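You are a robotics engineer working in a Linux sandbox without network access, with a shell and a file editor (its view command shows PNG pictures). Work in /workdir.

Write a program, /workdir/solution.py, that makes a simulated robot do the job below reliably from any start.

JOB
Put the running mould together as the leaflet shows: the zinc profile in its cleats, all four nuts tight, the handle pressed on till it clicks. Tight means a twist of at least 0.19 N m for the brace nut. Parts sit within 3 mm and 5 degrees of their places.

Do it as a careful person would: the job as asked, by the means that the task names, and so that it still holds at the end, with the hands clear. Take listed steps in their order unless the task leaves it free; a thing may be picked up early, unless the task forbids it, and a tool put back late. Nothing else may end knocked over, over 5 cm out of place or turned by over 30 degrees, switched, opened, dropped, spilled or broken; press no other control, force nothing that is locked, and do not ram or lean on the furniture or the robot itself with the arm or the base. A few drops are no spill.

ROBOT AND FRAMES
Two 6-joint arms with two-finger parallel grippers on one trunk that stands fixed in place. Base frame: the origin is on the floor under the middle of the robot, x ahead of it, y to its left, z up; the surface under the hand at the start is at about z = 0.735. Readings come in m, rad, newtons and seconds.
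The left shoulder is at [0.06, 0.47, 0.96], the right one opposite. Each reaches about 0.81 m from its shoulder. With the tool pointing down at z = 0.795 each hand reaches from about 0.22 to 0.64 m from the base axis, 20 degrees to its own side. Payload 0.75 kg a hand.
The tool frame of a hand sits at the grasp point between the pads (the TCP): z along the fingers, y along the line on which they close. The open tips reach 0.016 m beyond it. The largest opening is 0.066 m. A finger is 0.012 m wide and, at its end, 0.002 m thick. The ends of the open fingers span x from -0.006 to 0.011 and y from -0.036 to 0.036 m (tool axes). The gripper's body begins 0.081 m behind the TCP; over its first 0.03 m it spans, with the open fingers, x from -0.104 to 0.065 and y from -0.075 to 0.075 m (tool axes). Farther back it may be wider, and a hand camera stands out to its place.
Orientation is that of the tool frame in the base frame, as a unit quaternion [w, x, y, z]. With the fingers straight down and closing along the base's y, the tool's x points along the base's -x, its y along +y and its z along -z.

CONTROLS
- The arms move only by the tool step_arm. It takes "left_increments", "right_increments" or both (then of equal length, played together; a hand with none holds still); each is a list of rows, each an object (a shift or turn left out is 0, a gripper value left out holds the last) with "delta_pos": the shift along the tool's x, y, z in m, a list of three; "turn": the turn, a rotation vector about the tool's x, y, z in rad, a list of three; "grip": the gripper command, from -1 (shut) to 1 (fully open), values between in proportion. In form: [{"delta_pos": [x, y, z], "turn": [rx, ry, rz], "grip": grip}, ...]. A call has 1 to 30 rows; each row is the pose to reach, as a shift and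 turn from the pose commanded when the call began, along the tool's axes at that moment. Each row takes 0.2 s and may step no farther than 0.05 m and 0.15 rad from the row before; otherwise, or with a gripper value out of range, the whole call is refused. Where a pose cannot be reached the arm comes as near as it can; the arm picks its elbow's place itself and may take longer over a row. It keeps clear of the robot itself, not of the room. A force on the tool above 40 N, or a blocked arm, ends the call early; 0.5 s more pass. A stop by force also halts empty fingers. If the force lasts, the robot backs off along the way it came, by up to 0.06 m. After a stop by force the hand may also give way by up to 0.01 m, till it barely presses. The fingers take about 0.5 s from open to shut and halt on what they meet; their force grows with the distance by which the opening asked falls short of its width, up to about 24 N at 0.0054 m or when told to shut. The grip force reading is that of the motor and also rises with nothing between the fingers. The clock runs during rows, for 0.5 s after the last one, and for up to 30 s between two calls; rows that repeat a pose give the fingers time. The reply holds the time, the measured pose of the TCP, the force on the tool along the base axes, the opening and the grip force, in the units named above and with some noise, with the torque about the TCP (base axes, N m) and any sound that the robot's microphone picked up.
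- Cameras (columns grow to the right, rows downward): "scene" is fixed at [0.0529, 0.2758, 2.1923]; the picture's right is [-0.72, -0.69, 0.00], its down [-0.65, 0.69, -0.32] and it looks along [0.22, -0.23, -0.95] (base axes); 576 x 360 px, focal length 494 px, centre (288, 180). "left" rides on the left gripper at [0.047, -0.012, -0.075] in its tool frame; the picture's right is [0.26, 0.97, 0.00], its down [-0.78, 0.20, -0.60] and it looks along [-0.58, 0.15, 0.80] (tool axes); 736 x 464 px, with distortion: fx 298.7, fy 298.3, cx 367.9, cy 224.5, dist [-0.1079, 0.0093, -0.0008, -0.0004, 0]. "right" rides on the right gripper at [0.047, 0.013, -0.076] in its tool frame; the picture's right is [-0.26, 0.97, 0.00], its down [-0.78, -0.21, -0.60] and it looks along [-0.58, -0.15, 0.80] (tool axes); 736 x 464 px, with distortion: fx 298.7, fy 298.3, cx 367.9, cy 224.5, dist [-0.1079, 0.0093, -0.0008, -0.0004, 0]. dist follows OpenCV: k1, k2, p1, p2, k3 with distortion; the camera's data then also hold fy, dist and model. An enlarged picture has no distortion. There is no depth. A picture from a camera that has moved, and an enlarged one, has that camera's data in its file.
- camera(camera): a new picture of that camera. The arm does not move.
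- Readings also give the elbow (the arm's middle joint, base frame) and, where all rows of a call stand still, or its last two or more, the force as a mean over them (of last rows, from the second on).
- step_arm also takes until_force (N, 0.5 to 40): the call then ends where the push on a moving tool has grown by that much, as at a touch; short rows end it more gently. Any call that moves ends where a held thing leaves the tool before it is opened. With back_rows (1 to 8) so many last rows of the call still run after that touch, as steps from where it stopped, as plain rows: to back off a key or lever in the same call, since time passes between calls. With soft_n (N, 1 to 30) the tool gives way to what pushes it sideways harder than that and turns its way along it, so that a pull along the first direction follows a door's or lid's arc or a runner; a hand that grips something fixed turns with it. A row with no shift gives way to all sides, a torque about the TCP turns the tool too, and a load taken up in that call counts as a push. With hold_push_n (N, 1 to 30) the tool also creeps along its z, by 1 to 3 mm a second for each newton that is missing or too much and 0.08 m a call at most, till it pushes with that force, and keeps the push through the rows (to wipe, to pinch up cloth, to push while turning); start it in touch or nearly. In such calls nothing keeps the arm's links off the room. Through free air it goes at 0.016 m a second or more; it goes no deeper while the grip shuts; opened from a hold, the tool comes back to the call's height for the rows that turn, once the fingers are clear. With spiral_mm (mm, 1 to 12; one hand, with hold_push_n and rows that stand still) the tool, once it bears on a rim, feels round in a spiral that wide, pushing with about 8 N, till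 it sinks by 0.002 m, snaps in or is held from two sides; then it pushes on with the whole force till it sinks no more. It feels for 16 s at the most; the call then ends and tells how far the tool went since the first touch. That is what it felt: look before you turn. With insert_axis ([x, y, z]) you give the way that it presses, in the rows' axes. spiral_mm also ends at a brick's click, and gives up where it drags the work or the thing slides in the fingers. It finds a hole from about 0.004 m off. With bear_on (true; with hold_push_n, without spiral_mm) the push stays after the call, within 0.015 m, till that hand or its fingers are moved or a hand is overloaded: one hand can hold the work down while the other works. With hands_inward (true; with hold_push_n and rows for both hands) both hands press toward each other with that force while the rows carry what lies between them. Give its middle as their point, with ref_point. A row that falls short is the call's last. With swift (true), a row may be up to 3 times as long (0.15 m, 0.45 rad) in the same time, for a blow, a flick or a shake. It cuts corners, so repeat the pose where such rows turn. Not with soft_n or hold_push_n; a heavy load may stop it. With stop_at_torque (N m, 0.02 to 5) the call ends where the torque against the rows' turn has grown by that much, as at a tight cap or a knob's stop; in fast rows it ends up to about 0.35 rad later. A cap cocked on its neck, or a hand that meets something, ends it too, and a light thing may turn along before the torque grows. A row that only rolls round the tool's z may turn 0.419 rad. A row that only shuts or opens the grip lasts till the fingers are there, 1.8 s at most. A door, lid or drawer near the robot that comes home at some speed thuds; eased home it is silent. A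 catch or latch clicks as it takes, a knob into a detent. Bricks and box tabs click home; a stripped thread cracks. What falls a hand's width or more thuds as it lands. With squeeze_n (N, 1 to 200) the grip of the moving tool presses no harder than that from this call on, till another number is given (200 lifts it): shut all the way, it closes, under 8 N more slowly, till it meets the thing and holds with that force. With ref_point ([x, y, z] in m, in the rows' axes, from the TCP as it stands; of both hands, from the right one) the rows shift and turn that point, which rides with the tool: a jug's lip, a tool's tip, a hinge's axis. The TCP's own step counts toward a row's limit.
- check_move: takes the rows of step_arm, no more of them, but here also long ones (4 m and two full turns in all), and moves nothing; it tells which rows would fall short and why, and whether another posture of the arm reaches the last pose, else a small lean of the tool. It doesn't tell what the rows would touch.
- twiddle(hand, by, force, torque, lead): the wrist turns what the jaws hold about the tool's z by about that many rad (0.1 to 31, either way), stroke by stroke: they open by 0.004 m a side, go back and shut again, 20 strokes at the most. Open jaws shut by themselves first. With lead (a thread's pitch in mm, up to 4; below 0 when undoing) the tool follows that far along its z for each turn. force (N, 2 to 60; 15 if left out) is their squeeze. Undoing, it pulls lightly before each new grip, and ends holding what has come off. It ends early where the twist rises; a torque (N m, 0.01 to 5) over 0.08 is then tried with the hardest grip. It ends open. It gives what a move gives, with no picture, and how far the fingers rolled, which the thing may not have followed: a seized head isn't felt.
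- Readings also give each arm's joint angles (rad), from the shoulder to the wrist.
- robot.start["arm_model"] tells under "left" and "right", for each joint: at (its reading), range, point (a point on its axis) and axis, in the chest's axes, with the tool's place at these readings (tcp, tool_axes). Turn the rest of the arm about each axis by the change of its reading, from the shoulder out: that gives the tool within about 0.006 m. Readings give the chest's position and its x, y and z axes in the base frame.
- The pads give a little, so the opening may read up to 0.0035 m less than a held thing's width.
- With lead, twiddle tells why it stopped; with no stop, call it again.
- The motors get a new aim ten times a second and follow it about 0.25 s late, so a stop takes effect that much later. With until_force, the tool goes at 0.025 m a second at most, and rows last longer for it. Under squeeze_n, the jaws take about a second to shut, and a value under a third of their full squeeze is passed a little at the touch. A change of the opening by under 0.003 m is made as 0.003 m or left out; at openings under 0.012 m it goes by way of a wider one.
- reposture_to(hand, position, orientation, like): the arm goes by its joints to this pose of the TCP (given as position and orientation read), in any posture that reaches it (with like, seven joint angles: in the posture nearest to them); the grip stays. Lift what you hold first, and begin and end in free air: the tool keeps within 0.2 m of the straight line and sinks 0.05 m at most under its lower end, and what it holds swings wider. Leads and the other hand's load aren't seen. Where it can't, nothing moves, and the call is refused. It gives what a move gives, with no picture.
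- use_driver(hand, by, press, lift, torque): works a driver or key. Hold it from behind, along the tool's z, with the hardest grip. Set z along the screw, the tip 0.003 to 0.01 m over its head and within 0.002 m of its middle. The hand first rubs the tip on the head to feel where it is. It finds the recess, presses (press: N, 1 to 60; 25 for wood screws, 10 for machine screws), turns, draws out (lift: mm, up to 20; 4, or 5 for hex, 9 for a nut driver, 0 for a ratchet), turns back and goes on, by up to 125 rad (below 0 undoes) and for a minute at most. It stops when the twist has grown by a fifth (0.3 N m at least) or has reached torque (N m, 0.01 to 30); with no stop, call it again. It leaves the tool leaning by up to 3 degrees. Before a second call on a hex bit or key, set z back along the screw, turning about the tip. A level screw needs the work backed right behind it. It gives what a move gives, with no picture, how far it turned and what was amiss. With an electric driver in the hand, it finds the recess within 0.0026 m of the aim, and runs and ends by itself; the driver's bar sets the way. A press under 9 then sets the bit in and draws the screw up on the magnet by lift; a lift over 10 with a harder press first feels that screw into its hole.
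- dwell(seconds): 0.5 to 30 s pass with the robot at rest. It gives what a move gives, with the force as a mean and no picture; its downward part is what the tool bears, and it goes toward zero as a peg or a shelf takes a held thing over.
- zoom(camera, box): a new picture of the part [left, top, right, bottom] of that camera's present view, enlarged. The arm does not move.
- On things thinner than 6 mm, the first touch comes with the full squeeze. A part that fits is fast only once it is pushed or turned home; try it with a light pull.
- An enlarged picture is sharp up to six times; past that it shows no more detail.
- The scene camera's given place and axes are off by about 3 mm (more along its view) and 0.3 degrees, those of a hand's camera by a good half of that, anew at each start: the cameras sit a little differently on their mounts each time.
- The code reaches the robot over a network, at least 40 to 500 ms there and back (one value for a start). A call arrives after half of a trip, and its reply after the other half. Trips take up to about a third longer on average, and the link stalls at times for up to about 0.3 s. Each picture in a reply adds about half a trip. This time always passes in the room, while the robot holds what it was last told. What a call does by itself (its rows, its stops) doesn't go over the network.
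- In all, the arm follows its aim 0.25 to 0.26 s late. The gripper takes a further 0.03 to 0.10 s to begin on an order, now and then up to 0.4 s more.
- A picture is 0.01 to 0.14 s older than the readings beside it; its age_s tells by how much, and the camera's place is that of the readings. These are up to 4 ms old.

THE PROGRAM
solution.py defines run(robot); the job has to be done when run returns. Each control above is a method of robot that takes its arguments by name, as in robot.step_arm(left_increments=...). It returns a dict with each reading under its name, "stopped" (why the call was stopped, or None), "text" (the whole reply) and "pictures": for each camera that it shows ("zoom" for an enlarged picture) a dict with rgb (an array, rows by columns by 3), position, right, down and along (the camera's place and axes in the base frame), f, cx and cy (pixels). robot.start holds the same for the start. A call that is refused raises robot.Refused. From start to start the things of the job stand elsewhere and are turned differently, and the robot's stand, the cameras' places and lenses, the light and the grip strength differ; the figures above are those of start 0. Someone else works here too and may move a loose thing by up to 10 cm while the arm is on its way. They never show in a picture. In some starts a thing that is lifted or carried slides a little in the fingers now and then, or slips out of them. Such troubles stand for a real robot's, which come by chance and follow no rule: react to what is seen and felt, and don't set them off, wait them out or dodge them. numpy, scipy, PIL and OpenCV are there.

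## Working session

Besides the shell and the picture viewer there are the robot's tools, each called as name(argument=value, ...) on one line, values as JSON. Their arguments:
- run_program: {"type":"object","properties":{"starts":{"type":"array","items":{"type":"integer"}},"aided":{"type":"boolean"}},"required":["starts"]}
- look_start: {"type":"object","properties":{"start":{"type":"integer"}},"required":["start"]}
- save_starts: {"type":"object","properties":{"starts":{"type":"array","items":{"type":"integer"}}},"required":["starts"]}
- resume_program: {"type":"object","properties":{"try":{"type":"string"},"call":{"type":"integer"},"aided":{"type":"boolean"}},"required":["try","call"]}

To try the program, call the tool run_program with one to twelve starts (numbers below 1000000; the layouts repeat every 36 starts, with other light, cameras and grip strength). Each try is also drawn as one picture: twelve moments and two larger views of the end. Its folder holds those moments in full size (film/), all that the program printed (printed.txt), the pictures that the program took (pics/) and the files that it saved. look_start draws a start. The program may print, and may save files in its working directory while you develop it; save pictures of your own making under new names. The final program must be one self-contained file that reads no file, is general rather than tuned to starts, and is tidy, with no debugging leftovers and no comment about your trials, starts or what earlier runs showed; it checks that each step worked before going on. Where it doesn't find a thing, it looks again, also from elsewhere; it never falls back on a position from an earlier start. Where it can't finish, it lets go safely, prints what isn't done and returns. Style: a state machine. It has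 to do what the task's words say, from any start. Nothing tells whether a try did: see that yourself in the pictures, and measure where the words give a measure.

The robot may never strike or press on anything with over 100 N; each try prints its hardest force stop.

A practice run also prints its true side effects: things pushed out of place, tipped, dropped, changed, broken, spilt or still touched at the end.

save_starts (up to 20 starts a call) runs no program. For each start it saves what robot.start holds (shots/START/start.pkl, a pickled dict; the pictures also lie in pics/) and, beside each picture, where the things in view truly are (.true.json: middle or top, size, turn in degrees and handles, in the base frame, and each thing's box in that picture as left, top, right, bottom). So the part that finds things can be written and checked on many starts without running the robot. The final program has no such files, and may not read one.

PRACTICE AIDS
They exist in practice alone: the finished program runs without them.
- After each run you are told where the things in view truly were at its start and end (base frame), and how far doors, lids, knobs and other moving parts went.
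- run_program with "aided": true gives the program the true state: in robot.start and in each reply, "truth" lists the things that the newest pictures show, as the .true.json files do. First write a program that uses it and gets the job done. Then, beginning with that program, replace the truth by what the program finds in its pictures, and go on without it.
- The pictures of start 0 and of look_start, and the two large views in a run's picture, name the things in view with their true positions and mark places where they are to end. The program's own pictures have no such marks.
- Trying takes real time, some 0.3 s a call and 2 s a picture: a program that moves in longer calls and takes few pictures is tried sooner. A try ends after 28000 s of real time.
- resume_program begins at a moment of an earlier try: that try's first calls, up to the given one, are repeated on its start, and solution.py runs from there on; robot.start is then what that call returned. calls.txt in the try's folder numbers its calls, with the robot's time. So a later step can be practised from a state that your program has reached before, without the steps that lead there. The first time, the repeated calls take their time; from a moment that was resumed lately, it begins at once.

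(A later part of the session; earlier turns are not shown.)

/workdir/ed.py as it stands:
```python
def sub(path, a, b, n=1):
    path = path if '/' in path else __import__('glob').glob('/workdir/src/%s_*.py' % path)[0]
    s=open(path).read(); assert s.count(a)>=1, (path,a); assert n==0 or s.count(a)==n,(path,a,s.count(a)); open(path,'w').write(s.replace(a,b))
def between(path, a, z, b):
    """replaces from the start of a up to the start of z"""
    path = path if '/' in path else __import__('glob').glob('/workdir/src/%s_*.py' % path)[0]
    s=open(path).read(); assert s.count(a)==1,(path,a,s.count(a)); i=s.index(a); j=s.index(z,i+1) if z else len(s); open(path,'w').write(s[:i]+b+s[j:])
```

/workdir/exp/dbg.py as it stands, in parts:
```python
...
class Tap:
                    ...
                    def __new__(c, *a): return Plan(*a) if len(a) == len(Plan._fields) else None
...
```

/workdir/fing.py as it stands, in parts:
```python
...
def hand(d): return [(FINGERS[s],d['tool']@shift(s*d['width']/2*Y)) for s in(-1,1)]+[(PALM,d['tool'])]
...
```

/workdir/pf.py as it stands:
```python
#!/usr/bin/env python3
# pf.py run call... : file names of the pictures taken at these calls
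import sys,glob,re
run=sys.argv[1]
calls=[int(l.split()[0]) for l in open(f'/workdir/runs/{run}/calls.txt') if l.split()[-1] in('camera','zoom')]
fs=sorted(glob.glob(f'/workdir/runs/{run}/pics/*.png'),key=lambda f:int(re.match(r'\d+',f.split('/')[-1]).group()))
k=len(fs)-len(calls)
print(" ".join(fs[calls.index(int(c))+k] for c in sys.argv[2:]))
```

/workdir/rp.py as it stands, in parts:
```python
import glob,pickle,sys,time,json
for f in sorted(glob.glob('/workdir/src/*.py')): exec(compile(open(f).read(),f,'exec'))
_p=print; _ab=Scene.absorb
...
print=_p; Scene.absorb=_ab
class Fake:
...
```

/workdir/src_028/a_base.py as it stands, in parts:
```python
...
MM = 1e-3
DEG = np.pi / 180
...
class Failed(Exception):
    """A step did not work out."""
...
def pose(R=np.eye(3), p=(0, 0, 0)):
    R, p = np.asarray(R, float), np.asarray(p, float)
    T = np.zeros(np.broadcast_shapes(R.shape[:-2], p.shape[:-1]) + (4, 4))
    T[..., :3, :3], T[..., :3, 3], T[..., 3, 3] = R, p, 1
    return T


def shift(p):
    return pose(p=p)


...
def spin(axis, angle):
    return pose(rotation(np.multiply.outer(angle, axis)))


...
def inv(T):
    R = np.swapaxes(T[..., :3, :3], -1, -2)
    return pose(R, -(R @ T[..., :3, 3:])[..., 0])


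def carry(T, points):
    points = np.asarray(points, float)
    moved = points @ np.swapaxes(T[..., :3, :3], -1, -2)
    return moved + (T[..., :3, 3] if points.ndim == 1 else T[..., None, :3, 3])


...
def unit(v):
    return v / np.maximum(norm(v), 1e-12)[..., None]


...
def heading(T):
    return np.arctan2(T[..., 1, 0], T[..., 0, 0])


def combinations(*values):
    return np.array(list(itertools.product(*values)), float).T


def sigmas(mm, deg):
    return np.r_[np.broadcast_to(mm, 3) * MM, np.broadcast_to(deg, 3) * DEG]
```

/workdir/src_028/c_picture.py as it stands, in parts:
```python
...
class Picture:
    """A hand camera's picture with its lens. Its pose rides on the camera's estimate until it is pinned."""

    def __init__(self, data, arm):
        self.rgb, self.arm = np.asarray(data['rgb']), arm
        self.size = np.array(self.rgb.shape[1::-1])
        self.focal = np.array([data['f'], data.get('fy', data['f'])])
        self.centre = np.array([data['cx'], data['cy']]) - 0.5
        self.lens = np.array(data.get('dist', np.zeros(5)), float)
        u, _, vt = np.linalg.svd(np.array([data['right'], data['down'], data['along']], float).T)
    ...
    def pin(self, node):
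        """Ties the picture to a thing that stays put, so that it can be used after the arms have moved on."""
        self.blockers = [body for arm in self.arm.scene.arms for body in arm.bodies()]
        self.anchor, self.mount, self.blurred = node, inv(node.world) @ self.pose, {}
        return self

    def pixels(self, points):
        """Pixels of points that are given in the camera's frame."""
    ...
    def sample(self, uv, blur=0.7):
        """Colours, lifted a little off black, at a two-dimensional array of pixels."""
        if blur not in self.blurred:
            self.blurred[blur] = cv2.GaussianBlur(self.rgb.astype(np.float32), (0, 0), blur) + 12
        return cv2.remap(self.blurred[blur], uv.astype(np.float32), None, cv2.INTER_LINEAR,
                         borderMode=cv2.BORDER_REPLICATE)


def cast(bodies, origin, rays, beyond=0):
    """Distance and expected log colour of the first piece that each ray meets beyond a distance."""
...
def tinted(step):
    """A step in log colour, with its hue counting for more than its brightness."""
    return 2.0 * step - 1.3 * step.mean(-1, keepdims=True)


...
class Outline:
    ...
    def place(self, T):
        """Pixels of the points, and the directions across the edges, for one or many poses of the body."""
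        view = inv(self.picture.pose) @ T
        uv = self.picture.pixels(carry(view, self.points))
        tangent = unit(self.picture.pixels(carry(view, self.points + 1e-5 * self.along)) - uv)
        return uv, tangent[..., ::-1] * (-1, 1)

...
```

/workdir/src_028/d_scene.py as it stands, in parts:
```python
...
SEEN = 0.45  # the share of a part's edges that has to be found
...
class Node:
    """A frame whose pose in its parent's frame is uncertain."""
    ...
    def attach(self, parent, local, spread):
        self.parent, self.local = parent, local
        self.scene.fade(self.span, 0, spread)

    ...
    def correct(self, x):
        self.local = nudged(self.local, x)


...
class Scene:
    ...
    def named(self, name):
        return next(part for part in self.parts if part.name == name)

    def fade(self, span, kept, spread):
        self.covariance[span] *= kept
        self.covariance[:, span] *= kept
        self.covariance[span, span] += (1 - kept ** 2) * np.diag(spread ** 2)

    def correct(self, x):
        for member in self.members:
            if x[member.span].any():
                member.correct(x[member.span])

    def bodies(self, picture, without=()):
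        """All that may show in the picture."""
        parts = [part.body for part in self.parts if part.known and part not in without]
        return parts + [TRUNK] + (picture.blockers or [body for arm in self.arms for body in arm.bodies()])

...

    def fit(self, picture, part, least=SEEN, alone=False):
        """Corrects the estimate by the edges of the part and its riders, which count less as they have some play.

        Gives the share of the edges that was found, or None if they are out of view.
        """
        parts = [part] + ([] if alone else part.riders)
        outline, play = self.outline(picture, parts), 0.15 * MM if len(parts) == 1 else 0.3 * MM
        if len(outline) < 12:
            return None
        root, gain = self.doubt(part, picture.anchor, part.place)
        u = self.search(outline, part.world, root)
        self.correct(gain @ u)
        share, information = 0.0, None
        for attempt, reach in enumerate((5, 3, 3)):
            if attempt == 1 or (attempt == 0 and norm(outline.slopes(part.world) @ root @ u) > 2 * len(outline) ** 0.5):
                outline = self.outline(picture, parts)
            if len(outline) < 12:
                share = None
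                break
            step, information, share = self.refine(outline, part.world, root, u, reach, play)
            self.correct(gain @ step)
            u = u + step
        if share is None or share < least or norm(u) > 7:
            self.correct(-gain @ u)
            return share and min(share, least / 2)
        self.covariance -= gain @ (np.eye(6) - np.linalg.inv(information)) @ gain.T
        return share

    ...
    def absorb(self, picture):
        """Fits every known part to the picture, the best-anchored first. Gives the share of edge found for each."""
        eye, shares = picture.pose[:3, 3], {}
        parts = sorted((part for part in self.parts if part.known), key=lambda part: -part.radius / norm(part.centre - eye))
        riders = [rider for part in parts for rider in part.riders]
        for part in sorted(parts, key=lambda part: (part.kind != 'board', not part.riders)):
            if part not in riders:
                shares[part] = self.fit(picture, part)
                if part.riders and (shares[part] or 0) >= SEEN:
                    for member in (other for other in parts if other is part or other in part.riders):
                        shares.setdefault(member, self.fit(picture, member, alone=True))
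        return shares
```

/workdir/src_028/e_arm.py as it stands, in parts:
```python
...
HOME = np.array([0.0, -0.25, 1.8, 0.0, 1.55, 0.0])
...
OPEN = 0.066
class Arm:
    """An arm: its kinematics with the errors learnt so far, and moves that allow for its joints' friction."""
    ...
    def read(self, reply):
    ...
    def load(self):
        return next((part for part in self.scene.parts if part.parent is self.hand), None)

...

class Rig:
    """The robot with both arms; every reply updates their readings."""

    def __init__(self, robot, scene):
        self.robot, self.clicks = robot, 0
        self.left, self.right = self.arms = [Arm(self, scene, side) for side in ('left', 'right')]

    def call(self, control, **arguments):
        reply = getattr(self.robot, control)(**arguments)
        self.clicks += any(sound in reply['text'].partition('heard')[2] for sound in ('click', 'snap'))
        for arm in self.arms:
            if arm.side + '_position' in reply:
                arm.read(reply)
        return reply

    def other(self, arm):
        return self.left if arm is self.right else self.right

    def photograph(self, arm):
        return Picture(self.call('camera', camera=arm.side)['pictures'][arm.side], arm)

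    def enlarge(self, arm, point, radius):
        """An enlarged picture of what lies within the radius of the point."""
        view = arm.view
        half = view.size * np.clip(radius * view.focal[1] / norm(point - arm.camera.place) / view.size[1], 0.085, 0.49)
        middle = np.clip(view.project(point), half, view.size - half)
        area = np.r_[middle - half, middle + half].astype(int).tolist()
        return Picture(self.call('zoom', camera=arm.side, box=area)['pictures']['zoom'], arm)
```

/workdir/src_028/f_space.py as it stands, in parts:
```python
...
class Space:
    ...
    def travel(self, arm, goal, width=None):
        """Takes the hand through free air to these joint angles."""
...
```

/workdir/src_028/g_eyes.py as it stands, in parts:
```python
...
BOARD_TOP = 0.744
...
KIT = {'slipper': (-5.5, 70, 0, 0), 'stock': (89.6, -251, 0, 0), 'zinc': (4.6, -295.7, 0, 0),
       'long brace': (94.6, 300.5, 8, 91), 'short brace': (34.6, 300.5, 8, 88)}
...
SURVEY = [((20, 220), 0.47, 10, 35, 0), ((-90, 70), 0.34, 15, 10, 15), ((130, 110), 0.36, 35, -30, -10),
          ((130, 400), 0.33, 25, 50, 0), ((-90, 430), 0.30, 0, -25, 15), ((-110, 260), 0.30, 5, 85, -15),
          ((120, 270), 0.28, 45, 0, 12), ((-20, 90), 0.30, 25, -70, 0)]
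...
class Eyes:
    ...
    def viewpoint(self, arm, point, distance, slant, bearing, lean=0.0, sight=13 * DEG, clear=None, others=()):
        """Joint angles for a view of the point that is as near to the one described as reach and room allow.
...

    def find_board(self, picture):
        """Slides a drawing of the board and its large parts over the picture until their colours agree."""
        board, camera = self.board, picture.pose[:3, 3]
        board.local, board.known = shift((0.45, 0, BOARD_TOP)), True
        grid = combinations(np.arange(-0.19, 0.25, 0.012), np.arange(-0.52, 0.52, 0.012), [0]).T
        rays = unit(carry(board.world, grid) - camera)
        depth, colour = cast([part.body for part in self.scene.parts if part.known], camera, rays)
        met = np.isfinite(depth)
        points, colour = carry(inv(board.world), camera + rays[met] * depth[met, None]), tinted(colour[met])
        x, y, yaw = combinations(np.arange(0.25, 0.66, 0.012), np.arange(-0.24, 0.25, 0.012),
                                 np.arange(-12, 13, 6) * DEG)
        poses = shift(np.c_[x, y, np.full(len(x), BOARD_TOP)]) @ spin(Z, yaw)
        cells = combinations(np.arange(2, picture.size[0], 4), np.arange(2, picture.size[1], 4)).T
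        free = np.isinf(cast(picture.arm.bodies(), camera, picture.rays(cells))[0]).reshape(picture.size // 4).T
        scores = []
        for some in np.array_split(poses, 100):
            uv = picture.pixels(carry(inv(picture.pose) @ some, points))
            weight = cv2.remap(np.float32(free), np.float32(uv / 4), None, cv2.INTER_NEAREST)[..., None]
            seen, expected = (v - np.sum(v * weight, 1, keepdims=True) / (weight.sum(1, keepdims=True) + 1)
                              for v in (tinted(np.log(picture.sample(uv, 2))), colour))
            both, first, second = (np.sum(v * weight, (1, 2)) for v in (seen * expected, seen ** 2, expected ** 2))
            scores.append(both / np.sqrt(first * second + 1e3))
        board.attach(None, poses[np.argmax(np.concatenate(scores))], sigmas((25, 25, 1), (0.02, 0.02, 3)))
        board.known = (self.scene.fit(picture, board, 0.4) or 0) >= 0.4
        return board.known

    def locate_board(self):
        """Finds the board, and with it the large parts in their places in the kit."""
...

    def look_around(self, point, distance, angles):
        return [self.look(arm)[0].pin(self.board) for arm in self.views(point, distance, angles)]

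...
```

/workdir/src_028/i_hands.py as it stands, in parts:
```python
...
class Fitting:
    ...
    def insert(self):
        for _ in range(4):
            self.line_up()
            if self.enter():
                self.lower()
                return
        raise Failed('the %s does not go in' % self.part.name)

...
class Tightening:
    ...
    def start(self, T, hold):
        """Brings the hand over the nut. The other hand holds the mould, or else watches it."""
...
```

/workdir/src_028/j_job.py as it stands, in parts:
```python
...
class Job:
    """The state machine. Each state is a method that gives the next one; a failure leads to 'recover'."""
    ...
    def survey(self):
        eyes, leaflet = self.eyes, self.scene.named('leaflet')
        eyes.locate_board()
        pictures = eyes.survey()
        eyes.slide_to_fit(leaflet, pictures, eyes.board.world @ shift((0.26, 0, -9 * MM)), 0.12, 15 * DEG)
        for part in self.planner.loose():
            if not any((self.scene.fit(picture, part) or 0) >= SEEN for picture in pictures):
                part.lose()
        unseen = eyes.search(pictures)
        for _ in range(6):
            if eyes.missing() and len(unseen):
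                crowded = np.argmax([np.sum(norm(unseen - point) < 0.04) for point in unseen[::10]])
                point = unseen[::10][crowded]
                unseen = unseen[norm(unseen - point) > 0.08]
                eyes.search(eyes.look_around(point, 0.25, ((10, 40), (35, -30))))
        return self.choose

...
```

```bash
cd /workdir && cat > /tmp/e1.py <<'EOF'
import sys; sys.path.insert(0,'/workdir')
from ed import *
sub('d','''    def bodies(self, picture, without=()):''','''    def snapshot(self):
        return self.covariance.copy(), [dict(vars(member)) for member in self.members]

    def restore(self, snapshot):
        self.covariance = snapshot[0].copy()
        for member, state in zip(self.members, snapshot[1]):
            vars(member).update(state)

    def bodies(self, picture, without=()):''')
between('d','''    def fit(self, picture, part''','''        if len(outline) < 12:
            return None
        root''','''    def fit(self, picture, part, least=SEEN, along=None):
        """Corrects the estimate by the edges of the part and of those along with it, which are its riders unless given.

        The edges of a group count less, as it has some play. Gives the share of them found, or None if out of view.
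        """
        parts = [part] + (part.riders if along is None else along)
        outline = self.outline(picture, parts)
        play = (0.15 if len(parts) == 1 else 1.5 if part.kind == 'board' else 0.3) * MM
''')
sub('d','self.fit(picture, member, alone=True)','self.fit(picture, member, along=[])')
sub('e','''class Rig:
    """The robot with both arms; every reply updates their readings."""

    def __init__(self, robot, scene):
        self.robot, self.clicks = robot, 0
''','''class Overhead:
    """The fixed camera above the table."""

    def __init__(self, rig, scene):
        self.side, self.scene, self.reading = 'scene', scene, pose()
        self.lens_place = np.array(rig.robot.start['pictures']['scene']['position'])
        self.camera = Node(scene, None, shift(self.lens_place), sigmas((3, 3, 6), 0.3))


class Rig:
    """The robot with both arms; every reply updates their readings."""

    def __init__(self, robot, scene):
        self.robot, self.clicks = robot, 0
''')
sub('e','''        self.left, self.right = self.arms = [Arm(self, scene, side) for side in ('left', 'right')]
''','''        self.left, self.right = self.arms = [Arm(self, scene, side) for side in ('left', 'right')]
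        self.overhead = Overhead(self, scene)
''')
sub('c','''"""A hand camera's picture with its lens.''','''"""A camera's picture with its lens.''')
between('g','''    def find_board(self, picture):''','''    def look_around(''','''    def lock_on(self, picture):
        """Fits a camera that may be far off to the board and all that is on it. Gives whether they then agree."""
        scene = self.scene
        best = (0, before := scene.snapshot())
        for _ in range(5):
            scene.restore(before)
            scene.fit(picture, self.board, along=[part for part in scene.parts if part.known and part is not self.board])
            shares = {part.kind: share for part, share in scene.absorb(picture).items() if share is not None}
            best = max(best, (np.mean(list(shares.values()) or [0]), scene.snapshot()), key=lambda entry: entry[0])
            if all(share > 0.7 for kind, share in shares.items() if kind != 'zinc'):
                break
        scene.restore(best[1] if best[0] > 0.55 else before)
        return best[0] > 0.55

    def lay_out_kit(self):
        """Expects the large parts in their places in the kit."""
        for name, (x, y, z, yaw) in KIT.items():
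            part = self.scene.named(name)
            part.attach(self.board, shift(np.array([x, y, z]) * MM) @ spin(Z, yaw * DEG),
                        sigmas((2, 2, 0.05), (0.03, 1 if name == 'zinc' else 0.03, 1.5)))
            part.known = True

    def find_board(self):
        """Slides a drawing of the board and its parts over the overhead picture until their colours agree."""
        picture = self.rig.photograph(self.rig.overhead)
        board, camera = self.board, picture.pose[:3, 3]
        board.local, board.known = shift((0.45, 0, BOARD_TOP)), True
        grid = combinations(np.arange(-0.19, 0.25, 0.012), np.arange(-0.52, 0.52, 0.012), [0]).T
        rays = unit(carry(board.world, grid) - camera)
        depth, colour = cast([part.body for part in self.scene.parts if part.known], camera, rays)
        met = np.isfinite(depth)
        points, colour = carry(inv(board.world), camera + rays[met] * depth[met, None]), tinted(colour[met])
        x, y, yaw = combinations(np.arange(0.25, 0.66, 0.012), np.arange(-0.24, 0.25, 0.012),
                                 np.arange(-12, 13, 4) * DEG)
        poses = shift(np.c_[x, y, np.full(len(x), BOARD_TOP)]) @ spin(Z, yaw)
        cells = combinations(np.arange(2, picture.size[0], 4), np.arange(2, picture.size[1], 4)).T
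        blockers = self.scene.bodies(picture, self.scene.parts)
        free = np.isinf(cast(blockers, camera, picture.rays(cells))[0]).reshape(picture.size // 4).T
        scores = []
        for some in np.array_split(poses, 100):
            uv = picture.pixels(carry(inv(picture.pose) @ some, points))
            weight = cv2.remap(np.float32(free), np.float32(uv / 4), None, cv2.INTER_NEAREST)[..., None]
            seen, expected = (v - np.sum(v * weight, 1, keepdims=True) / (weight.sum(1, keepdims=True) + 1)
                              for v in (tinted(np.log(picture.sample(uv, 2))), colour))
            both, first, second = (np.sum(v * weight, (1, 2)) for v in (seen * expected, seen ** 2, expected ** 2))
            scores.append(both / np.sqrt(first * second + 1e3))
        board.attach(None, poses[np.argmax(np.concatenate(scores))], sigmas((15, 15, 1), (0.02, 0.02, 2)))
        board.known = self.lock_on(picture)
        if not board.known:
            raise Failed('the board is not to be seen')

    def survey(self, turn=0):
        """Pictures of the whole table from both hands. They also teach the scene the arms' errors."""
        pictures = []
        for arm in self.rig.arms:
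            self.space.travel(self.rig.other(arm), HOME, OPEN)
            count = len(pictures)
            for (x, y), distance, slant, bearing, lean in SURVEY:
                point = carry(self.board.world, np.array([x, -arm.sign * y, 0]) * MM)
                q = self.viewpoint(arm, point, distance, slant * DEG, -arm.sign * (bearing + turn) * DEG,
                                   -arm.sign * lean * DEG, 22 * DEG)
                if q is not None:
                    self.space.travel(arm, q, OPEN)
                    picture = self.rig.photograph(arm)
                    pictures += [picture.pin(self.board)] if self.lock_on(picture) else []
            if len(pictures) < count + len(SURVEY) // 2:
                self.board.known = False
                raise Failed('the %s hand\\'s pictures do not agree with each other' % arm.side)
        return pictures

''')
EOF
python /tmp/e1.py && cat > /tmp/t1.py <<'EOF'
exec(open('/workdir/rp.py').read())
for n in map(int,sys.argv[1:]):
    st=pickle.load(open(f'/workdir/shots/{n}/start.pkl','rb')); job=Job(Fake(st)); t0=time.time()
    job.rig.photograph=lambda arm: Picture(st['pictures'][arm.side],arm)
    e=job.eyes; e.lay_out_kit(); log=[]
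    ab=job.scene.absorb
    def absorb(p):
        r=ab(p); log.append(p.arm.side[0]+':'+'/'.join('%.0f'%(100*s) for s in r.values() if s is not None)); return r
    job.scene.absorb=absorb
    try: e.find_board()
    except Failed as x: print(n,x,log); continue
    T={}
    for c in ['scene','left','right']:
        for t in json.load(open(f'/workdir/shots/{n}/pics/000_{c}.true.json'))['things']: T[t['name']]=t
    b=next(t for k,t in T.items() if 'board' in k)
    d=(e.board.place[:2]-b['centre'][:2])/MM; h=heading(e.board.world)/DEG
    r=[e.lock_on(job.rig.photograph(a)) for a in job.rig.arms]
    print(n,d,'%.1f'%h,r,(e.board.place[:2]-b['centre'][:2])/MM,'%.0fs'%(time.time()-t0),' '.join(log),flush=True)
EOF
(OMP_NUM_THREADS=1 python /tmp/t1.py $(seq 0 19) > /tmp/a.txt & OMP_NUM_THREADS=1 python /tmp/t1.py $(seq 20 39) > /tmp/b.txt; wait); cat /tmp/a.txt /tmp/b.txt | cut -c1-200
```

```text
0 [-1.8 -3.2] 0.3 [np.True_, np.True_] [ 1.9 -4.2] 6s s:93/95/99/100 l:96/92/97/98/98/70 r:94/97/90/95/91
1 [7.3 3.6] 0.0 [np.True_, np.True_] [7.9 3.4] 6s s:95/87/88/97/85/99 l:96/98/98/100 r:90/89/73/72/88
2 [-6.6 -1.6] -0.1 [np.True_, np.True_] [-2.4 -1.6] 6s s:96/93/74/98/99 l:98/71/100/86/99/79 r:82/78/82/74/51/90
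3 [-1.5  4.3] 0.3 [np.True_, np.True_] [1.3 7.1] 6s s:98/88/86/99/97/80 l:98/99/86/99 r:94/72/80/78
4 [-0.4  4.6] 0.1 [np.True_, np.True_] [3.3 2.5] 7s s:94/81/84/91 l:96/84/90/92/98/71 r:89/85/82/74/59/94
5 [-2.1 -1.5] 0.1 [np.True_, np.True_] [ 1.6 -0.6] 8s s:97/95/84/99/98/58 l:72/87/99/100 r:82/89/72/76
6 [1.5 0.1] 0.1 [np.True_, np.True_] [ 1.5 -1.4] 9s s:96/88/93/88/92 l:94/87/95/95/98/76 r:95/80/86/85/85/90
7 [1.7 1.5] -0.0 [np.True_, np.True_] [-0.8  0.6] 9s s:97/90/87/97/89/100 l:98/91/93/99 r:92/81/78/80/90
8 [3.4 1.4] -0.1 [np.True_, np.True_] [3.4 3.5] 9s s:98/94/87 l:94/90/83/98 r:94/84/76/87/94
9 [1.7 6.5] 0.1 [np.True_, np.True_] [1.1 3.6] 9s s:96/81/84/97/96/100 l:92/91/98/99 r:87/80/80/84/92
10 [1.8 6.4] -0.1 [np.True_, np.True_] [1.5 2.5] 7s s:94/96/100/100/73 l:95/96/100/96/100 r:93/94/89/88/92/90
11 [3. 6.] 0.1 [np.True_, np.True_] [-1.4  4.3] 7s s:98/81/86/99/92/97 l:98/82/89/96 r:99/68/83 r:99/68/83 r:99/68/83 r:99/68/83 r:99/68/84
12 [4.9 2.8] 0.4 [np.True_, np.True_] [-0.8  3.5] 7s s:97/95/90/97/100/86 l:94/89/87/99/22 r:99/67/81/64 r:94/67/81/66 r:97/67/81/65 r:98/67/81/64 r:95/68/81/64
13 [ 4.2 -1.3] -0.4 [np.True_, np.True_] [ 1.8 -1.7] 8s s:95/87/81/99/95/100 l:96/100/98/100 r:84/74/71/69/52 r:85/74/73/70/52 r:84/74/74/70/52 r:85/74/72/70/52 r:85/74/72/68/52
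14 [0.4 2.5] 0.0 [np.True_, np.True_] [1.1 0.5] 8s s:97/94/93/95/75/88 l:96/96/100/98 r:93/87/90/88/62/95
15 [0.2 4.6] 0.2 [np.True_, np.True_] [3.6 3.3] 6s s:97/82/89/98/91/93 l:91/89/98/88/99/75 r:97/76/83/68
16 [-4.5 -5. ] 0.0 [np.True_, np.True_] [-6.4 -2.2] 6s s:73/88/78/71/81/85 l:96/100/99/99 r:97/94/86/83/91/90
17 [6.7 5.1] 0.1 [np.True_, np.True_] [5.7 4.6] 6s s:94/85/87/100/91/100 l:92/92/100/89/100/73 r:95/93/88/88/68/91
18 [ 3.8 -1.7] 0.1 [np.True_, np.True_] [ 2.9 -6.7] 6s s:96/92/87/97/91/100 l:96/91/85/98 r:89/85/91/81
19 [5.7 3.7] -0.1 [np.True_, np.True_] [5.4 2.7] 7s s:91/84/77/80/87/83 l:95/91/100/100/85 r:91/93/72/65/91
20 [ 2.7 -4. ] -0.1 [np.True_, np.True_] [ 1.3 -0.4] 6s s:86/74/84/78/78/80 l:97/99/87/99 r:98/75/83/81/93
21 [ 0.7 -9.3] 0.1 [np.True_, np.True_] [-1.2 -3.3] 8s s:96/93/78/100/100/57 l:97/80/83/89 r:61/79/76/67 r:59/78/76/67 r:62/78/76/69 r:60/79/76/69 r:61/78/76/67
22 [-1.1  4.2] 0.0 [np.True_, np.True_] [-0.2  3.2] 6s s:96/93/90/97/75/98 l:97/89/79/84 r:90/73/81/67/86
23 [4.1 0.5] 0.0 [np.True_, np.True_] [3.7 2.6] 9s s:98/91/90/97/85/100 l:96/84/99/89/99/55 r:97/76/85/80/91
24 [ 3.5 -0.8] -0.2 [np.True_, np.True_] [ 2.8 -3.8] 8s s:97/89/89/97/99 l:96/95/99/97/89/76 r:96/90/78/70/96/97
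25 [-5.7 -4.3] -0.0 [np.True_, np.True_] [ 4.7 -0.8] 8s s:92/93/82/99/88/98 l:88/88/96/99/53 r:91/81/84/74/86/90
26 [-8.2  5.5] 0.0 [np.True_, np.True_] [4.5 1.7] 9s s:99/97/81/100 l:91/94/98/99 r:95/83/88/92/67/92
27 [-6.5  0.5] 0.1 [np.True_, np.True_] [ 0.6 -0.7] 9s s:100/96/92 l:96/98/99/100/83 r:98/94/85/90/79/91
28 [1.5 0.7] -0.1 [np.True_, np.True_] [ 3.5 -2.7] 9s s:95/92/88/99/99 l:98/81/100/98 r:89/97/76/86
29 [1.2 5.1] 0.5 [np.True_, np.True_] [-1.7  5.1] 9s s:98/95/90/98/98/88 l:97/92/82/96 r:93/74/78/76
30 [2.  1.7] -0.1 [np.True_, np.True_] [-1.   1.4] 8s s:77/76/46/93/45/16 s:77/76/47/90/45/16 s:77/77/47/84/45/16 s:77/76/47/84/22/15 s:77/76/46/82/46/15 l:97/85/88/74/96 r:98/87/92/76/90/95
31 [-4.4 -5.4] -0.4 [np.True_, np.True_] [-2.9 -4. ] 7s s:98/96/76/99/98 l:96/94/79/81 r:90/79/72/81
32 [ 3.4 -0.6] 0.2 [np.True_, np.True_] [-2.1  3. ] 8s s:100/90/89/100/88 l:95/89/73/82 r:97/77/84/71
33 [-3.6  1. ] -0.3 [np.True_, np.True_] [-1.9  0. ] 8s s:98/97/88/95/75/100 l:95/91/88/94/68 r:91/81/79/73/72
34 [ 3.8 -2.1] -0.0 [np.True_, np.True_] [ 5.7 -4. ] 8s s:97/95/67/98/99/74 s:96/95/68/98/99/74 s:97/95/68/98/99/74 s:97/94/68/98/99/76 s:97/95/68/98/99/76 l:95/97/99/98/95 r:95/70/89/22/90 r:95/70/89
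35 [-2.3 -7.3] 0.0 [np.True_, np.True_] [ 0.1 -1.8] 6s s:98/85/84/100/99/72 l:99/90/79/80 r:95/78/83/80
36 [-3.9  5.9] 0.1 [np.True_, np.True_] [-0.8  2.2] 6s s:97/80/85/100/85/100 l:95/81/92/100/79/59 r:89/78/80/95
37 [-2.   2.5] 0.1 [np.True_, np.True_] [3.1 0.4] 6s s:99/90/87/95/91 l:96/100/81/99 r:98/90/86/86/84/93
38 [-4.6  4.3] -0.2 [np.True_, np.True_] [-4.1  1.5] 7s s:96/90/81/99/99 l:97/95/100/98/79 r:96/92/89/98/86/91
39 [2.7 5.8] 0.1 [np.True_, np.True_] [3.  7.5] 7s s:96/83/84/100/94 l:95/87/97/88/98/83 r:94/69/75/74 r:94/69/76/74 r:95/67/76/72 r:94/67/75/74 r:94/69/75/73
```

```bash
cd /workdir && cat > /tmp/e2.py <<'EOF'
import sys; sys.path.insert(0,'/workdir')
from ed import *
sub('g','''            best = max(best, (np.mean(list(shares.values()) or [0]), scene.snapshot()), key=lambda entry: entry[0])
            if all(share > 0.7 for kind, share in shares.items() if kind != 'zinc'):
''','''            score = np.mean([shares.get('board', 0)] * 3 + list(shares.values()))
            best = max(best, (score, scene.snapshot()), key=lambda entry: entry[0])
            if score > 0.8 and shares.get('slipper', 1) > 0.7:
''')
sub('j','''        eyes.locate_board()
''','''        eyes.lay_out_kit()
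        eyes.find_board()
''')
EOF
python /tmp/e2.py; cat > /tmp/t2.py <<'EOF'
exec(open('/workdir/rp.py').read())
def frames(run,upto):
    import subprocess
    f=open(f'/workdir/runs/{run}/frames.pkl','rb')
    while True:
        d=pickle.load(f)
        if d['n']>upto: return
        yield d,cv2.imread(subprocess.check_output(['/workdir/pf.py',run,str(d['n'])]).decode().strip())[:,:,::-1]
for n in map(int,sys.argv[1:]):
  for first in (0,1):
    st=pickle.load(open(f'/workdir/shots/{n}/start.pkl','rb')); job=Job(Fake(st)); t0=time.time()
    job.rig.photograph=lambda arm: Picture(st['pictures'][arm.side],arm)
    e=job.eyes; e.lay_out_kit(); log=[]; sc=job.scene; sc.random=np.random.default_rng(first)
    ab=sc.absorb
    def absorb(p):
        r=ab(p); log.append(p.arm.side[0]+':'+'/'.join('%.0f'%(100*s) for s in r.values() if s is not None)); return r
    sc.absorb=absorb
    e.find_board()
    for d,rgb in list(frames('028_start%d'%n,40))[first:]:
        for m,s in zip(sc.members,d['nodes']):
            if isinstance(m,Arm):
                m.q,m.remainder,m.width=s[1:4]; m.correct(np.zeros(9)); sc.fade(m.hand.span,.3,sigmas(.5,.12))
        p=Picture.__new__(Picture); p.__dict__.update(d['pic']); p.arm=getattr(job.rig,d['side']); p.anchor=p.arm.camera; p.blurred={}; p.blockers=None; p.rgb=rgb
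        if not e.lock_on(p): log.append('REJ')
    print(n,e.board.place/MM,'%.0fs'%(time.time()-t0),' '.join(log),flush=True)
EOF
(OMP_NUM_THREADS=1 python /tmp/t2.py 5 33 > /tmp/a.txt & OMP_NUM_THREADS=1 python /tmp/t2.py 12 24 > /tmp/b.txt; wait); cat /tmp/a.txt /tmp/b.txt
```

```text
5 [552.3 109.5 744.4] 12s s:97/95/84/99/98/58 l:72/85/100/99 l:75/85/100/99 l:99/100/100/99 l:88/88/89/83/82 l:100/83/99/100 l:100/99/100 l:100/85/95 l:98/88/97 l:93/100/94/98 l:97/96/98/81/70 r:93/77/76/68/85 r:91/74/72/78/80/71 r:98/85/22/72/91/85 r:88/78/73 r:86/81/87 r:79/73/78/70 r:79/72/78/67 r:79/73/78/69 r:79/72/78/69 r:79/73/78/70 r:94/75/64 r:92/90/22/70/77/74 r:91/89/22/70/77/74 r:92/89/22/70/77/74 r:91/89/22/70/77/74 r:92/89/22/70/78/73
5 [552.5 109.5 744.5] 12s s:97/95/84/99/98/59 l:99/100/100/99 l:87/88/90/84/82 l:100/85/99/100 l:100/99/100 l:100/86/94 l:98/88/97 l:93/100/94/98 l:96/95/98/81/71 r:96/77/78/69/83 r:91/75/73/78/78/71 r:98/85/22/72/92/82 r:89/78/73 r:87/81/87 r:80/73/78/70 r:80/73/78/70 r:80/73/78/72 r:80/73/78/74 r:80/72/78/67 r:95/75/64 r:92/89/22/71/77/74 r:92/89/22/71/77/74 r:92/89/22/71/77/74 r:92/89/22/71/77/74 r:92/89/22/71/77/74
33 [501.3 -89.7 743.8] 10s s:98/97/88/95/75/100 l:98/89/99/100 l:98/88/100/99 l:97/88/80/85/87/49 l:99/100/100/75/86 l:99/100/100 l:100/100/83/85 l:98/83/82/88 l:97/100/92/98 l:99/96/92/85/48 r:90/86/81/48/96 r:90/80/82/62/90 r:98/85/70 r:99/87/22 r:88/74/66 r:78/79/91 r:96/75/53 r:96/100/75/93/94
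33 [501.8 -89.8 743.9] 9s s:97/97/89/95/83/100 l:99/88/100/99 l:97/86/79/84/87/48 l:99/100/99/80/88 l:99/100/100 l:100/100/83/85 l:98/83/84/88 l:97/100/92/98 l:99/100/92/84/48 r:92/86/80/53/96 r:90/80/81/63/90 r:98/85/71 r:99/87/22 r:93/75/65 r:78/81/91 r:95/76/52 r:95/100/77/93/93
12 [501.   63.2 744. ] 12s s:97/95/90/97/100/86 l:99/86/100/99 l:97/97/100/99 l:98/93/88/80/83 l:100/87/100 l:96/99/100 l:98/90/89 l:97/100/97/96 l:93/100/98/99 l:98/100/100/86/50 r:97/86/80/73/93 r:97/77/79/79/80/92 r:99/93/22/72/79 r:97/79/100 r:93/74/81 r:97/73/95 r:93/81/73 r:98/98/74/90/92
12 [501.4  63.2 744.1] 9s s:97/95/90/97/100/86 l:97/97/100/99 l:98/93/89/79/83 l:100/88/100 l:96/99/100 l:98/90/88 l:97/100/96/96 l:94/100/98/99 l:98/100/100/84/50 r:97/86/81/73/93 r:97/77/79/78/81/92 r:99/92/22/73/79 r:97/80/100 r:92/74/80 r:97/75/93 r:92/81/72 r:97/98/75/91/93
24 [352.9   8.3 744.1] 11s s:97/89/89/97/99 l:97/94/99/99/81 l:84/93/100/98/69 l:95/94/82/83/82/81 l:92/100/86/89 l:95/100/100 l:86/100/80/85 l:93/89/84/86 l:98/100/99/99 l:94/88/100/75 r:93/92/86/92/90 r:95/77/78/88/82/88 r:99/94/71/89 r:88/81/100 r:94/77/94 r:95/79/82/96 r:92/78/95 r:98/82/94
24 [353.    8.7 744. ] 9s s:97/89/88/97/99 l:85/92/99/98/83 l:95/93/81/82/82/68 l:93/100/84/89 l:94/100/100 l:85/100/80/84 l:93/90/82/87 l:97/100/99/99 l:95/88/94/65 r:92/93/86/75/89 r:95/77/78/75/82/88 r:99/93/71/88 r:95/80/100 r:94/79/92 r:95/79/80/73 r:91/79/95 r:97/82/94
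```

```bash
cd /workdir && for s in 3 12 18 24 27 32; do echo "--- $s"; grep -E "snug|upright|Setback|STOPPED|Done: a tight" runs/028_start$s/log.txt | cut -c1-150 | awk '/snug False firm 0.00/{n++; next} {if(n)printf("(%d free) ",n); n=0; print}' | head -34; done
```

```text
--- 3
   upright left hold w26 slant 15 cost 5.3
   [684] STOPPED step_arm: stopped in row 7 (left hand): the torque grew by the amount asked; the commanded pose is now the measured one
   snug True firm 0.16 w 24.4 4 26 34 41
Setback in tighten: the nut is stuck above the brace
   upright left hold w26 slant 15 cost 5.3
   [735] STOPPED step_arm: stopped in row 3 (left hand): the torque grew by the amount asked; the commanded pose is now the measured one
   snug True firm 0.24 w 24.5 4 22 27 41 33
Done: a tight nut on the far stud
   upright left hold w26 slant 22 cost 5.5
   [906] STOPPED step_arm: stopped in row 7 (left hand): the torque grew by the amount asked; the commanded pose is now the measured one
   snug True firm 0.16 w 24.4 4 -1 12 28 36 33
Done: a tight nut on the near stud
   upright right hold w18 slant 53 cost 2.1
(3 free)    snug False firm 0.08 w 24.2 10 8 6 5 4 7 4 5 1 8 7 10 6 6 8 6 9 6 5 6 9 6 6 6 6 5 6 8 8 15 31 34
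   snug True firm 0.16 w 25.9 8 6 5 4 7 4 5 1 8 7 10 6 6 8 6 9 6 5 6 9 6 6 6 6 5 6 8 8 15 31 34 34
Done: a tight nut on the middle stud
   upright right hold w18 slant 15 cost 0.3
   snug True firm 0.40 w 24.4 7 6 2 0 5 7 11 8 12 26 16 18 -2 27 32 40
Done: a tight nut on the end stud
   upright left None
--- 12
   upright left hold w26 slant 37 cost 6.3
   snug True firm 0.32 w 24.2 4 3 4 3 5 6 6 10 16 24 27 35 38
Done: a tight nut on the far stud
   upright left hold w26 slant 22 cost 5.5
   [1035] STOPPED step_arm: stopped in row 8 (left hand): the torque grew by the amount asked; the commanded pose is now the measured one
   snug True firm 0.08 w 25.1 4 42 42
Done: a tight nut on the near stud
Setback in pick: the nut is not where it was
   upright right hold w18 slant 45 cost 1.7
   snug True firm 0.32 w 26.0 7 7 5 3 6 4 6 9 16 18 30 36 36
Done: a tight nut on the middle stud
   upright right hold w18 slant 15 cost 0.3
   snug True firm 0.24 w 26.0 5 3 1 4 6 4 0 5 8 28 31 37 33
Done: a tight nut on the end stud
   upright left None
--- 18
   upright left hold w26 slant 15 cost 5.3
   snug True firm 0.56 w 24.7 2 9 2 12 7 14 17 15 -4 13 23 26 26 36 39
Done: a tight nut on the far stud
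   upright left hold w26 slant 22 cost 5.6
   [964] STOPPED step_arm: stopped in row 7 (left hand): the torque grew by the amount asked; the commanded pose is now the measured one
   [987] STOPPED step_arm: stopped in row 3 (left hand): the held thing left the tool; the commanded pose is now the measured one
   snug False firm 0.56 w 0.0 4 29 5 15 18 24 16 19 4 1 2 2 5 2 4 4 5 4 5 7 7 6 15 10 10 9 7 7 9 10 9 4
   snug True firm 0.64 w 25.0 15 18 24 16 19 4 1 2 2 5 2 4 4 5 4 5 7 7 6 15 10 10 9 7 7 9 10 9 4 4 37 33
Done: a tight nut on the near stud
   upright right hold w18 slant 52 cost 2.3
   [1234] STOPPED step_arm: stopped in row 3 (right hand): the held thing left the tool; the commanded pose is now the measured one
   snug False firm 0.72 w 0.0 -1 2 8 4 7 0 4 11 7 16 14 19 28 33 5 17 22 27 23 1 0 4 3 3 5 3 2 -1 4 0 2 -1
Setback in tighten: out of the right hand's reach
   at 1260 upright:1528 < g:2501 < tighten:2287
Setback in tighten: no hand reaches there from above
   at 1266 upright:1528 < g:2501 < tighten:2287
Setback in tighten: no hand reaches there from above
   at 1270 upright:1528 < g:2501 < tighten:2287
Setback in tighten: no hand reaches there from above
   at 1273 upright:1528 < g:2501 < tighten:2287
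Setback in tighten: no hand reaches there from above
   at 1276 upright:1528 < g:2501 < tighten:2287
Setback in tighten: no hand reaches there from above
   at 1279 upright:1528 < g:2501 < tighten:2287
Setback in tighten: no hand reaches there from above
   at 1282 upright:1528 < g:2501 < tighten:2287
Setback in tighten: no hand reaches there from above
   at 1285 upright:1528 < g:2501 < tighten:2287
Setback in tighten: no hand reaches there from above
   at 1288 upright:1528 < g:2501 < tighten:2287
Setback in tighten: no hand reaches there from above
   at 1291 upright:1528 < g:2501 < tighten:2287
Setback in tighten: no hand reaches there from above
   at 1294 upright:1528 < g:2501 < tighten:2287
--- 24
   upright left hold w26 slant 15 cost 5.3
   [617] STOPPED step_arm: stopped in row 8 (left hand): the torque grew by the amount asked; the commanded pose is now the measured one
   [637] STOPPED step_arm: stopped in row 3 (left hand): the held thing left the tool; the commanded pose is now the measured one
   snug False firm 0.56 w 0.0 4 6 17 26 27 30 28 15 23 1 0 1 3 2 4 5 2 0 1 5 -1 4 5 5 11 10 11 2 1 4 10 7
   [682] STOPPED step_arm: stopped in row 3 (left hand): the held thing left the tool; the commanded pose is now the measured one
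   snug False firm 0.80 w 0.0 4 10 7 4 0 16 25 22 11 -7 -3 1 4 5 3 -1 -2 4 3 3 4 8 6 12 6 4 4 1 8 3 2 0
   snug True firm 0.88 w 24.3 16 25 22 11 -7 -3 1 4 5 3 -1 -2 4 3 3 4 8 6 12 6 4 4 1 8 3 2 0 4 12 8 29 36
Setback in tighten: the nut is stuck above the brace
   upright left hold w26 slant 22 cost 5.5
   [764] STOPPED step_arm: stopped in row 3 (left hand): the held thing left the tool; the commanded pose is now the measured one
(1 free)    [806] STOPPED step_arm: stopped in row 3 (left hand): the held thing left the tool; the commanded pose is now the measured one
(1 free)    [854] STOPPED step_arm: stopped in row 3 (left hand): the held thing left the tool; the commanded pose is now the measured one
   snug False firm 0.32 w 0.0 2 4 4 1 18 20 21 19 -12 3 1 -4 -1 3 3 3 -2 2 1 1 1 7 4 2 4 4 -3 0 2 3 10 6
   [898] STOPPED step_arm: stopped in row 2 (left hand): the held thing left the tool; the commanded pose is now the measured one
   snug False firm 0.64 w 0.0 10 6 4 5 13 21 24 21 -16 -1 4 0 3 2 4 3 3 2 4 3 6 7 5 3 6 7 1 6 1 0 1 2
   [937] STOPPED step_arm: stopped in row 3 (left hand): the held thing left the tool; the commanded pose is now the measured one
   snug False firm 0.64 w 0.0 6 1 0 1 2 4 0 -2 11 1 3 2 4 5 2 3 -1 5 3 3 1 4 5 5 5 3 3 6 6 7 3 1
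   [974] STOPPED step_arm: stopped in row 3 (left hand): the held thing left the tool; the commanded pose is now the measured one
   snug False firm 0.72 w 0.0 6 7 3 1 4 24 2 0 3 2 4 0 3 2 1 4 2 0 2 3 4 6 0 -2 3 5 3 2 2 2 2 4
   [1016] STOPPED step_arm: stopped in row 3 (left hand): the held thing left the tool; the commanded pose is now the measured one
   snug False firm 0.72 w 0.0 2 2 2 2 4 4 0 2 0 0 0 1 5 1 2 2 1 3 2 3 1 0 7 3 3 5 3 0 3 6 2 0
   [1054] STOPPED step_arm: stopped in row 3 (left hand): the held thing left the tool; the commanded pose is now the measured one
   snug False firm 0.72 w 0.0 0 3 6 2 0 4 0 5 4 2 5 3 5 -1 0 3 1 6 6 4 4 8 8 9 0 5 4 -1 3 2 0 -1
   [1096] STOPPED step_arm: stopped in row 3 (left hand): the held thing left the tool; the commanded pose is now the measured one
   snug False firm 0.72 w 0.0 -1 3 2 0 -1 4 0 0 0 2 3 2 -2 2 1 4 3 3 6 2 3 6 3 5 1 6 4 3 3 1 4 0
Setback in tighten: the fingers did not get hold of the nut
   upright left hold w26 slant 15 cost 5.3
   [1166] STOPPED step_arm: stopped in row 3 (left hand): the torque grew by the amount asked; the commanded pose is now the measured one
   snug True firm 0.32 w 23.2 4 -1 22 20 19 47 51
Setback in tighten: the nut is stuck above the brace
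   upright left hold w26 slant 15 cost 5.3
   [1220] STOPPED step_arm: stopped in row 2 (left hand): the torque grew by the amount asked; the commanded pose is now the measured one
   [1240] STOPPED step_arm: stopped in row 3 (left hand): the held thing left the tool; the commanded pose is now the measured one
   snug False firm 0.32 w 0.0 4 35 18 2 23 22 13 -13 -4 4 3 4 7 2 2 0 3 -2 4 4 6 8 7 7 4 0 1 5 3 1
--- 27
   upright left hold w26 slant 15 cost 5.3
   snug True firm 0.24 w 26.0 -1 8 9 6 4 6 11 19 24 32 32
Done: a tight nut on the far stud
   upright left hold w26 slant 22 cost 5.6
   snug True firm 0.08 w 25.8 5 2 2 2 2 2 11 10 33 32
Done: a tight nut on the near stud
   upright right hold w18 slant 53 cost 2.0
(3 free)    snug True firm 0.64 w 24.1 4 7 8 2 6 9 6 6 8 7 1 3 11 6 7 5 5 1 3 4 4 9 15 17 24 29 24 24 15 2 34 43
Done: a tight nut on the middle stud
   upright right hold w18 slant 22 cost 0.5
(1 free)    snug True firm 0.64 w 24.1 4 4 6 1 6 10 12 11 5 4 3 3 0 4 8 6 8 8 8 7 2 9 15 23 21 28 26 18 16 -2 38 43
Done: a tight nut on the end stud
   upright left None
--- 32
   upright left hold w26 slant 15 cost 5.4
   snug True firm 0.32 w 24.2 6 6 3 3 4 4 10 15 21 24 35 39
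Done: a tight nut on the far stud
   upright left hold w26 slant 22 cost 5.5
   snug True firm 0.40 w 24.4 1 7 0 8 6 10 4 10 7 16 25 30 30 46 50
Done: a tight nut on the near stud
   upright right hold w18 slant 53 cost 2.0
(2 free)    snug True firm 0.64 w 24.2 5 3 5 7 4 7 5 4 6 8 1 6 5 4 4 7 3 9 5 3 5 9 19 26 28 22 16 4 20 27 34 41
Done: a tight nut on the middle stud
Setback in pick: the nut is not where it was
Setback in pick: the nut is not where it was
   upright right hold w18 slant 22 cost 0.6
(1 free)    snug True firm 0.56 w 24.2 4 5 4 4 5 -1 2 4 5 5 3 6 3 3 5 6 6 -1 7 7 9 7 11 24 30 19 18 16 5 28 37 44
Done: a tight nut on the end stud
   upright left None
```

```bash
cd /workdir && for s in 3 12 18 27 32; do echo "--- $s"; grep -E "^   nut |snug|upright|STOPPED" runs/028_start$s/log.txt | awk '/upright/{n=0; printf("\n")} /^   nut /{n++; h=h" "$5} /STOPPED/{printf("[stroke %d row %s call %s] ",n,$7,$1)} /snug/{printf("[snug %s stroke %d n=%d] ",$2,n,NF-6)}' | head -6 | cut -c1-260; done; grep -n -B14 "STOPPED" runs/028_start12/log.txt | cut -c1-140 | head -40; sed -n 1020,1040p runs/028_start12/calls.txt
```

```text
--- 3

[stroke 8 row 7 call [684]] [snug True stroke 9 n=4] 
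[stroke 1 row 3 call [735]] [snug True stroke 2 n=5] 
[stroke 8 row 7 call [906]] [snug True stroke 9 n=6] 
[snug False stroke 5 n=26] [snug False stroke 6 n=32] [snug False stroke 7 n=32] [snug False stroke 8 n=32] [snug True stroke 9 n=32] 
[snug True stroke 8 n=16] 
--- 12

[snug True stroke 8 n=13] 
[stroke 8 row 8 call [1035]] [snug True stroke 9 n=3] 
[snug True stroke 8 n=13] 
[snug True stroke 8 n=13] 
--- 18

[snug True stroke 8 n=15] 
[stroke 8 row 7 call [964]] [stroke 9 row 3 call [987]] [snug False stroke 9 n=32] [snug True stroke 10 n=32] 
[stroke 8 row 3 call [1234]] [snug False stroke 8 n=32] 


--- 27

[snug True stroke 8 n=11] 
[snug True stroke 8 n=10] 
[snug False stroke 5 n=26] [snug False stroke 6 n=32] [snug False stroke 7 n=32] [snug True stroke 8 n=32] 
[snug False stroke 7 n=26] [snug True stroke 8 n=32] 
--- 32

[snug True stroke 8 n=12] 
[snug True stroke 8 n=15] 
[snug False stroke 6 n=26] [snug False stroke 7 n=32] [snug True stroke 8 n=32] 
[snug False stroke 7 n=26] [snug True stroke 8 n=32] 
634-      pic 984 l f298 boar:1.00 slip:0.89 long:0.97 stoc:0.88 nut:0.83 pill:1.00
635-   nut 984 [-0.1 -0.2  5.7] slipper [432.4  60.9 744.3] -0.6
636-      pic 997 r f578 boar:1.00 slip:1.00 long:1.00
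637-      pic 998 l f298 boar:1.00 slip:0.96 long:0.96 stoc:0.94 nut:0.87 pill:1.00
638-   nut 998 [-0.1 -0.2  4.9] slipper [432.7  61.6 744.3] -0.7
639-      pic 1008 r f581 boar:1.00 slip:1.00 long:1.00
640-      pic 1009 l f298 boar:1.00 slip:0.94 long:0.94 stoc:0.87 nut:0.90 pill:1.00
641-   nut 1009 [-0.1 -0.2  4. ] slipper [432.5  61.4 744.2] -0.4
642-      pic 1017 r f581 boar:1.00 slip:1.00 long:1.00
643-      pic 1018 l f298 boar:1.00 slip:0.96 long:1.00 stoc:0.94 nut:0.85 pill:1.00
644-   nut 1018 [-0.1 -0.3  3.1] slipper [432.9  61.4 744.2] -0.5
645-      pic 1031 r f581 boar:1.00 slip:1.00 long:1.00
646-      pic 1032 l f298 boar:1.00 slip:0.95 long:0.88 stoc:0.94 nut:0.86 pill:1.00
647-   nut 1032 [-0.1 -0.3  2.1] slipper [433.5  60.9 744.2] -0.6
648:   [1035] STOPPED step_arm: stopped in row 8 (left hand): the torque grew by the amount asked; the commanded pose is now the measured on
1020 1485.6 s step_arm
1021 1486.6 s step_arm
1022 1487.6 s step_arm
1023 1488.5 s step_arm
1024 1489.5 s step_arm
1025 1491.1 s step_arm
1026 1493.7 s step_arm
1027 1496.0 s step_arm
1028 1497.6 s step_arm
1029 1500.2 s step_arm
1030 1502.8 s step_arm
1031 1503.0 s zoom
1032 1503.5 s camera
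1033 1505.1 s step_arm
1034 1506.7 s step_arm
1035 1509.0 s step_arm
1036 1510.5 s step_arm
1037 1512.5 s step_arm
1038 1513.5 s reposture_to
1039 1515.9 s step_arm
1040 1516.2 s zoom
```

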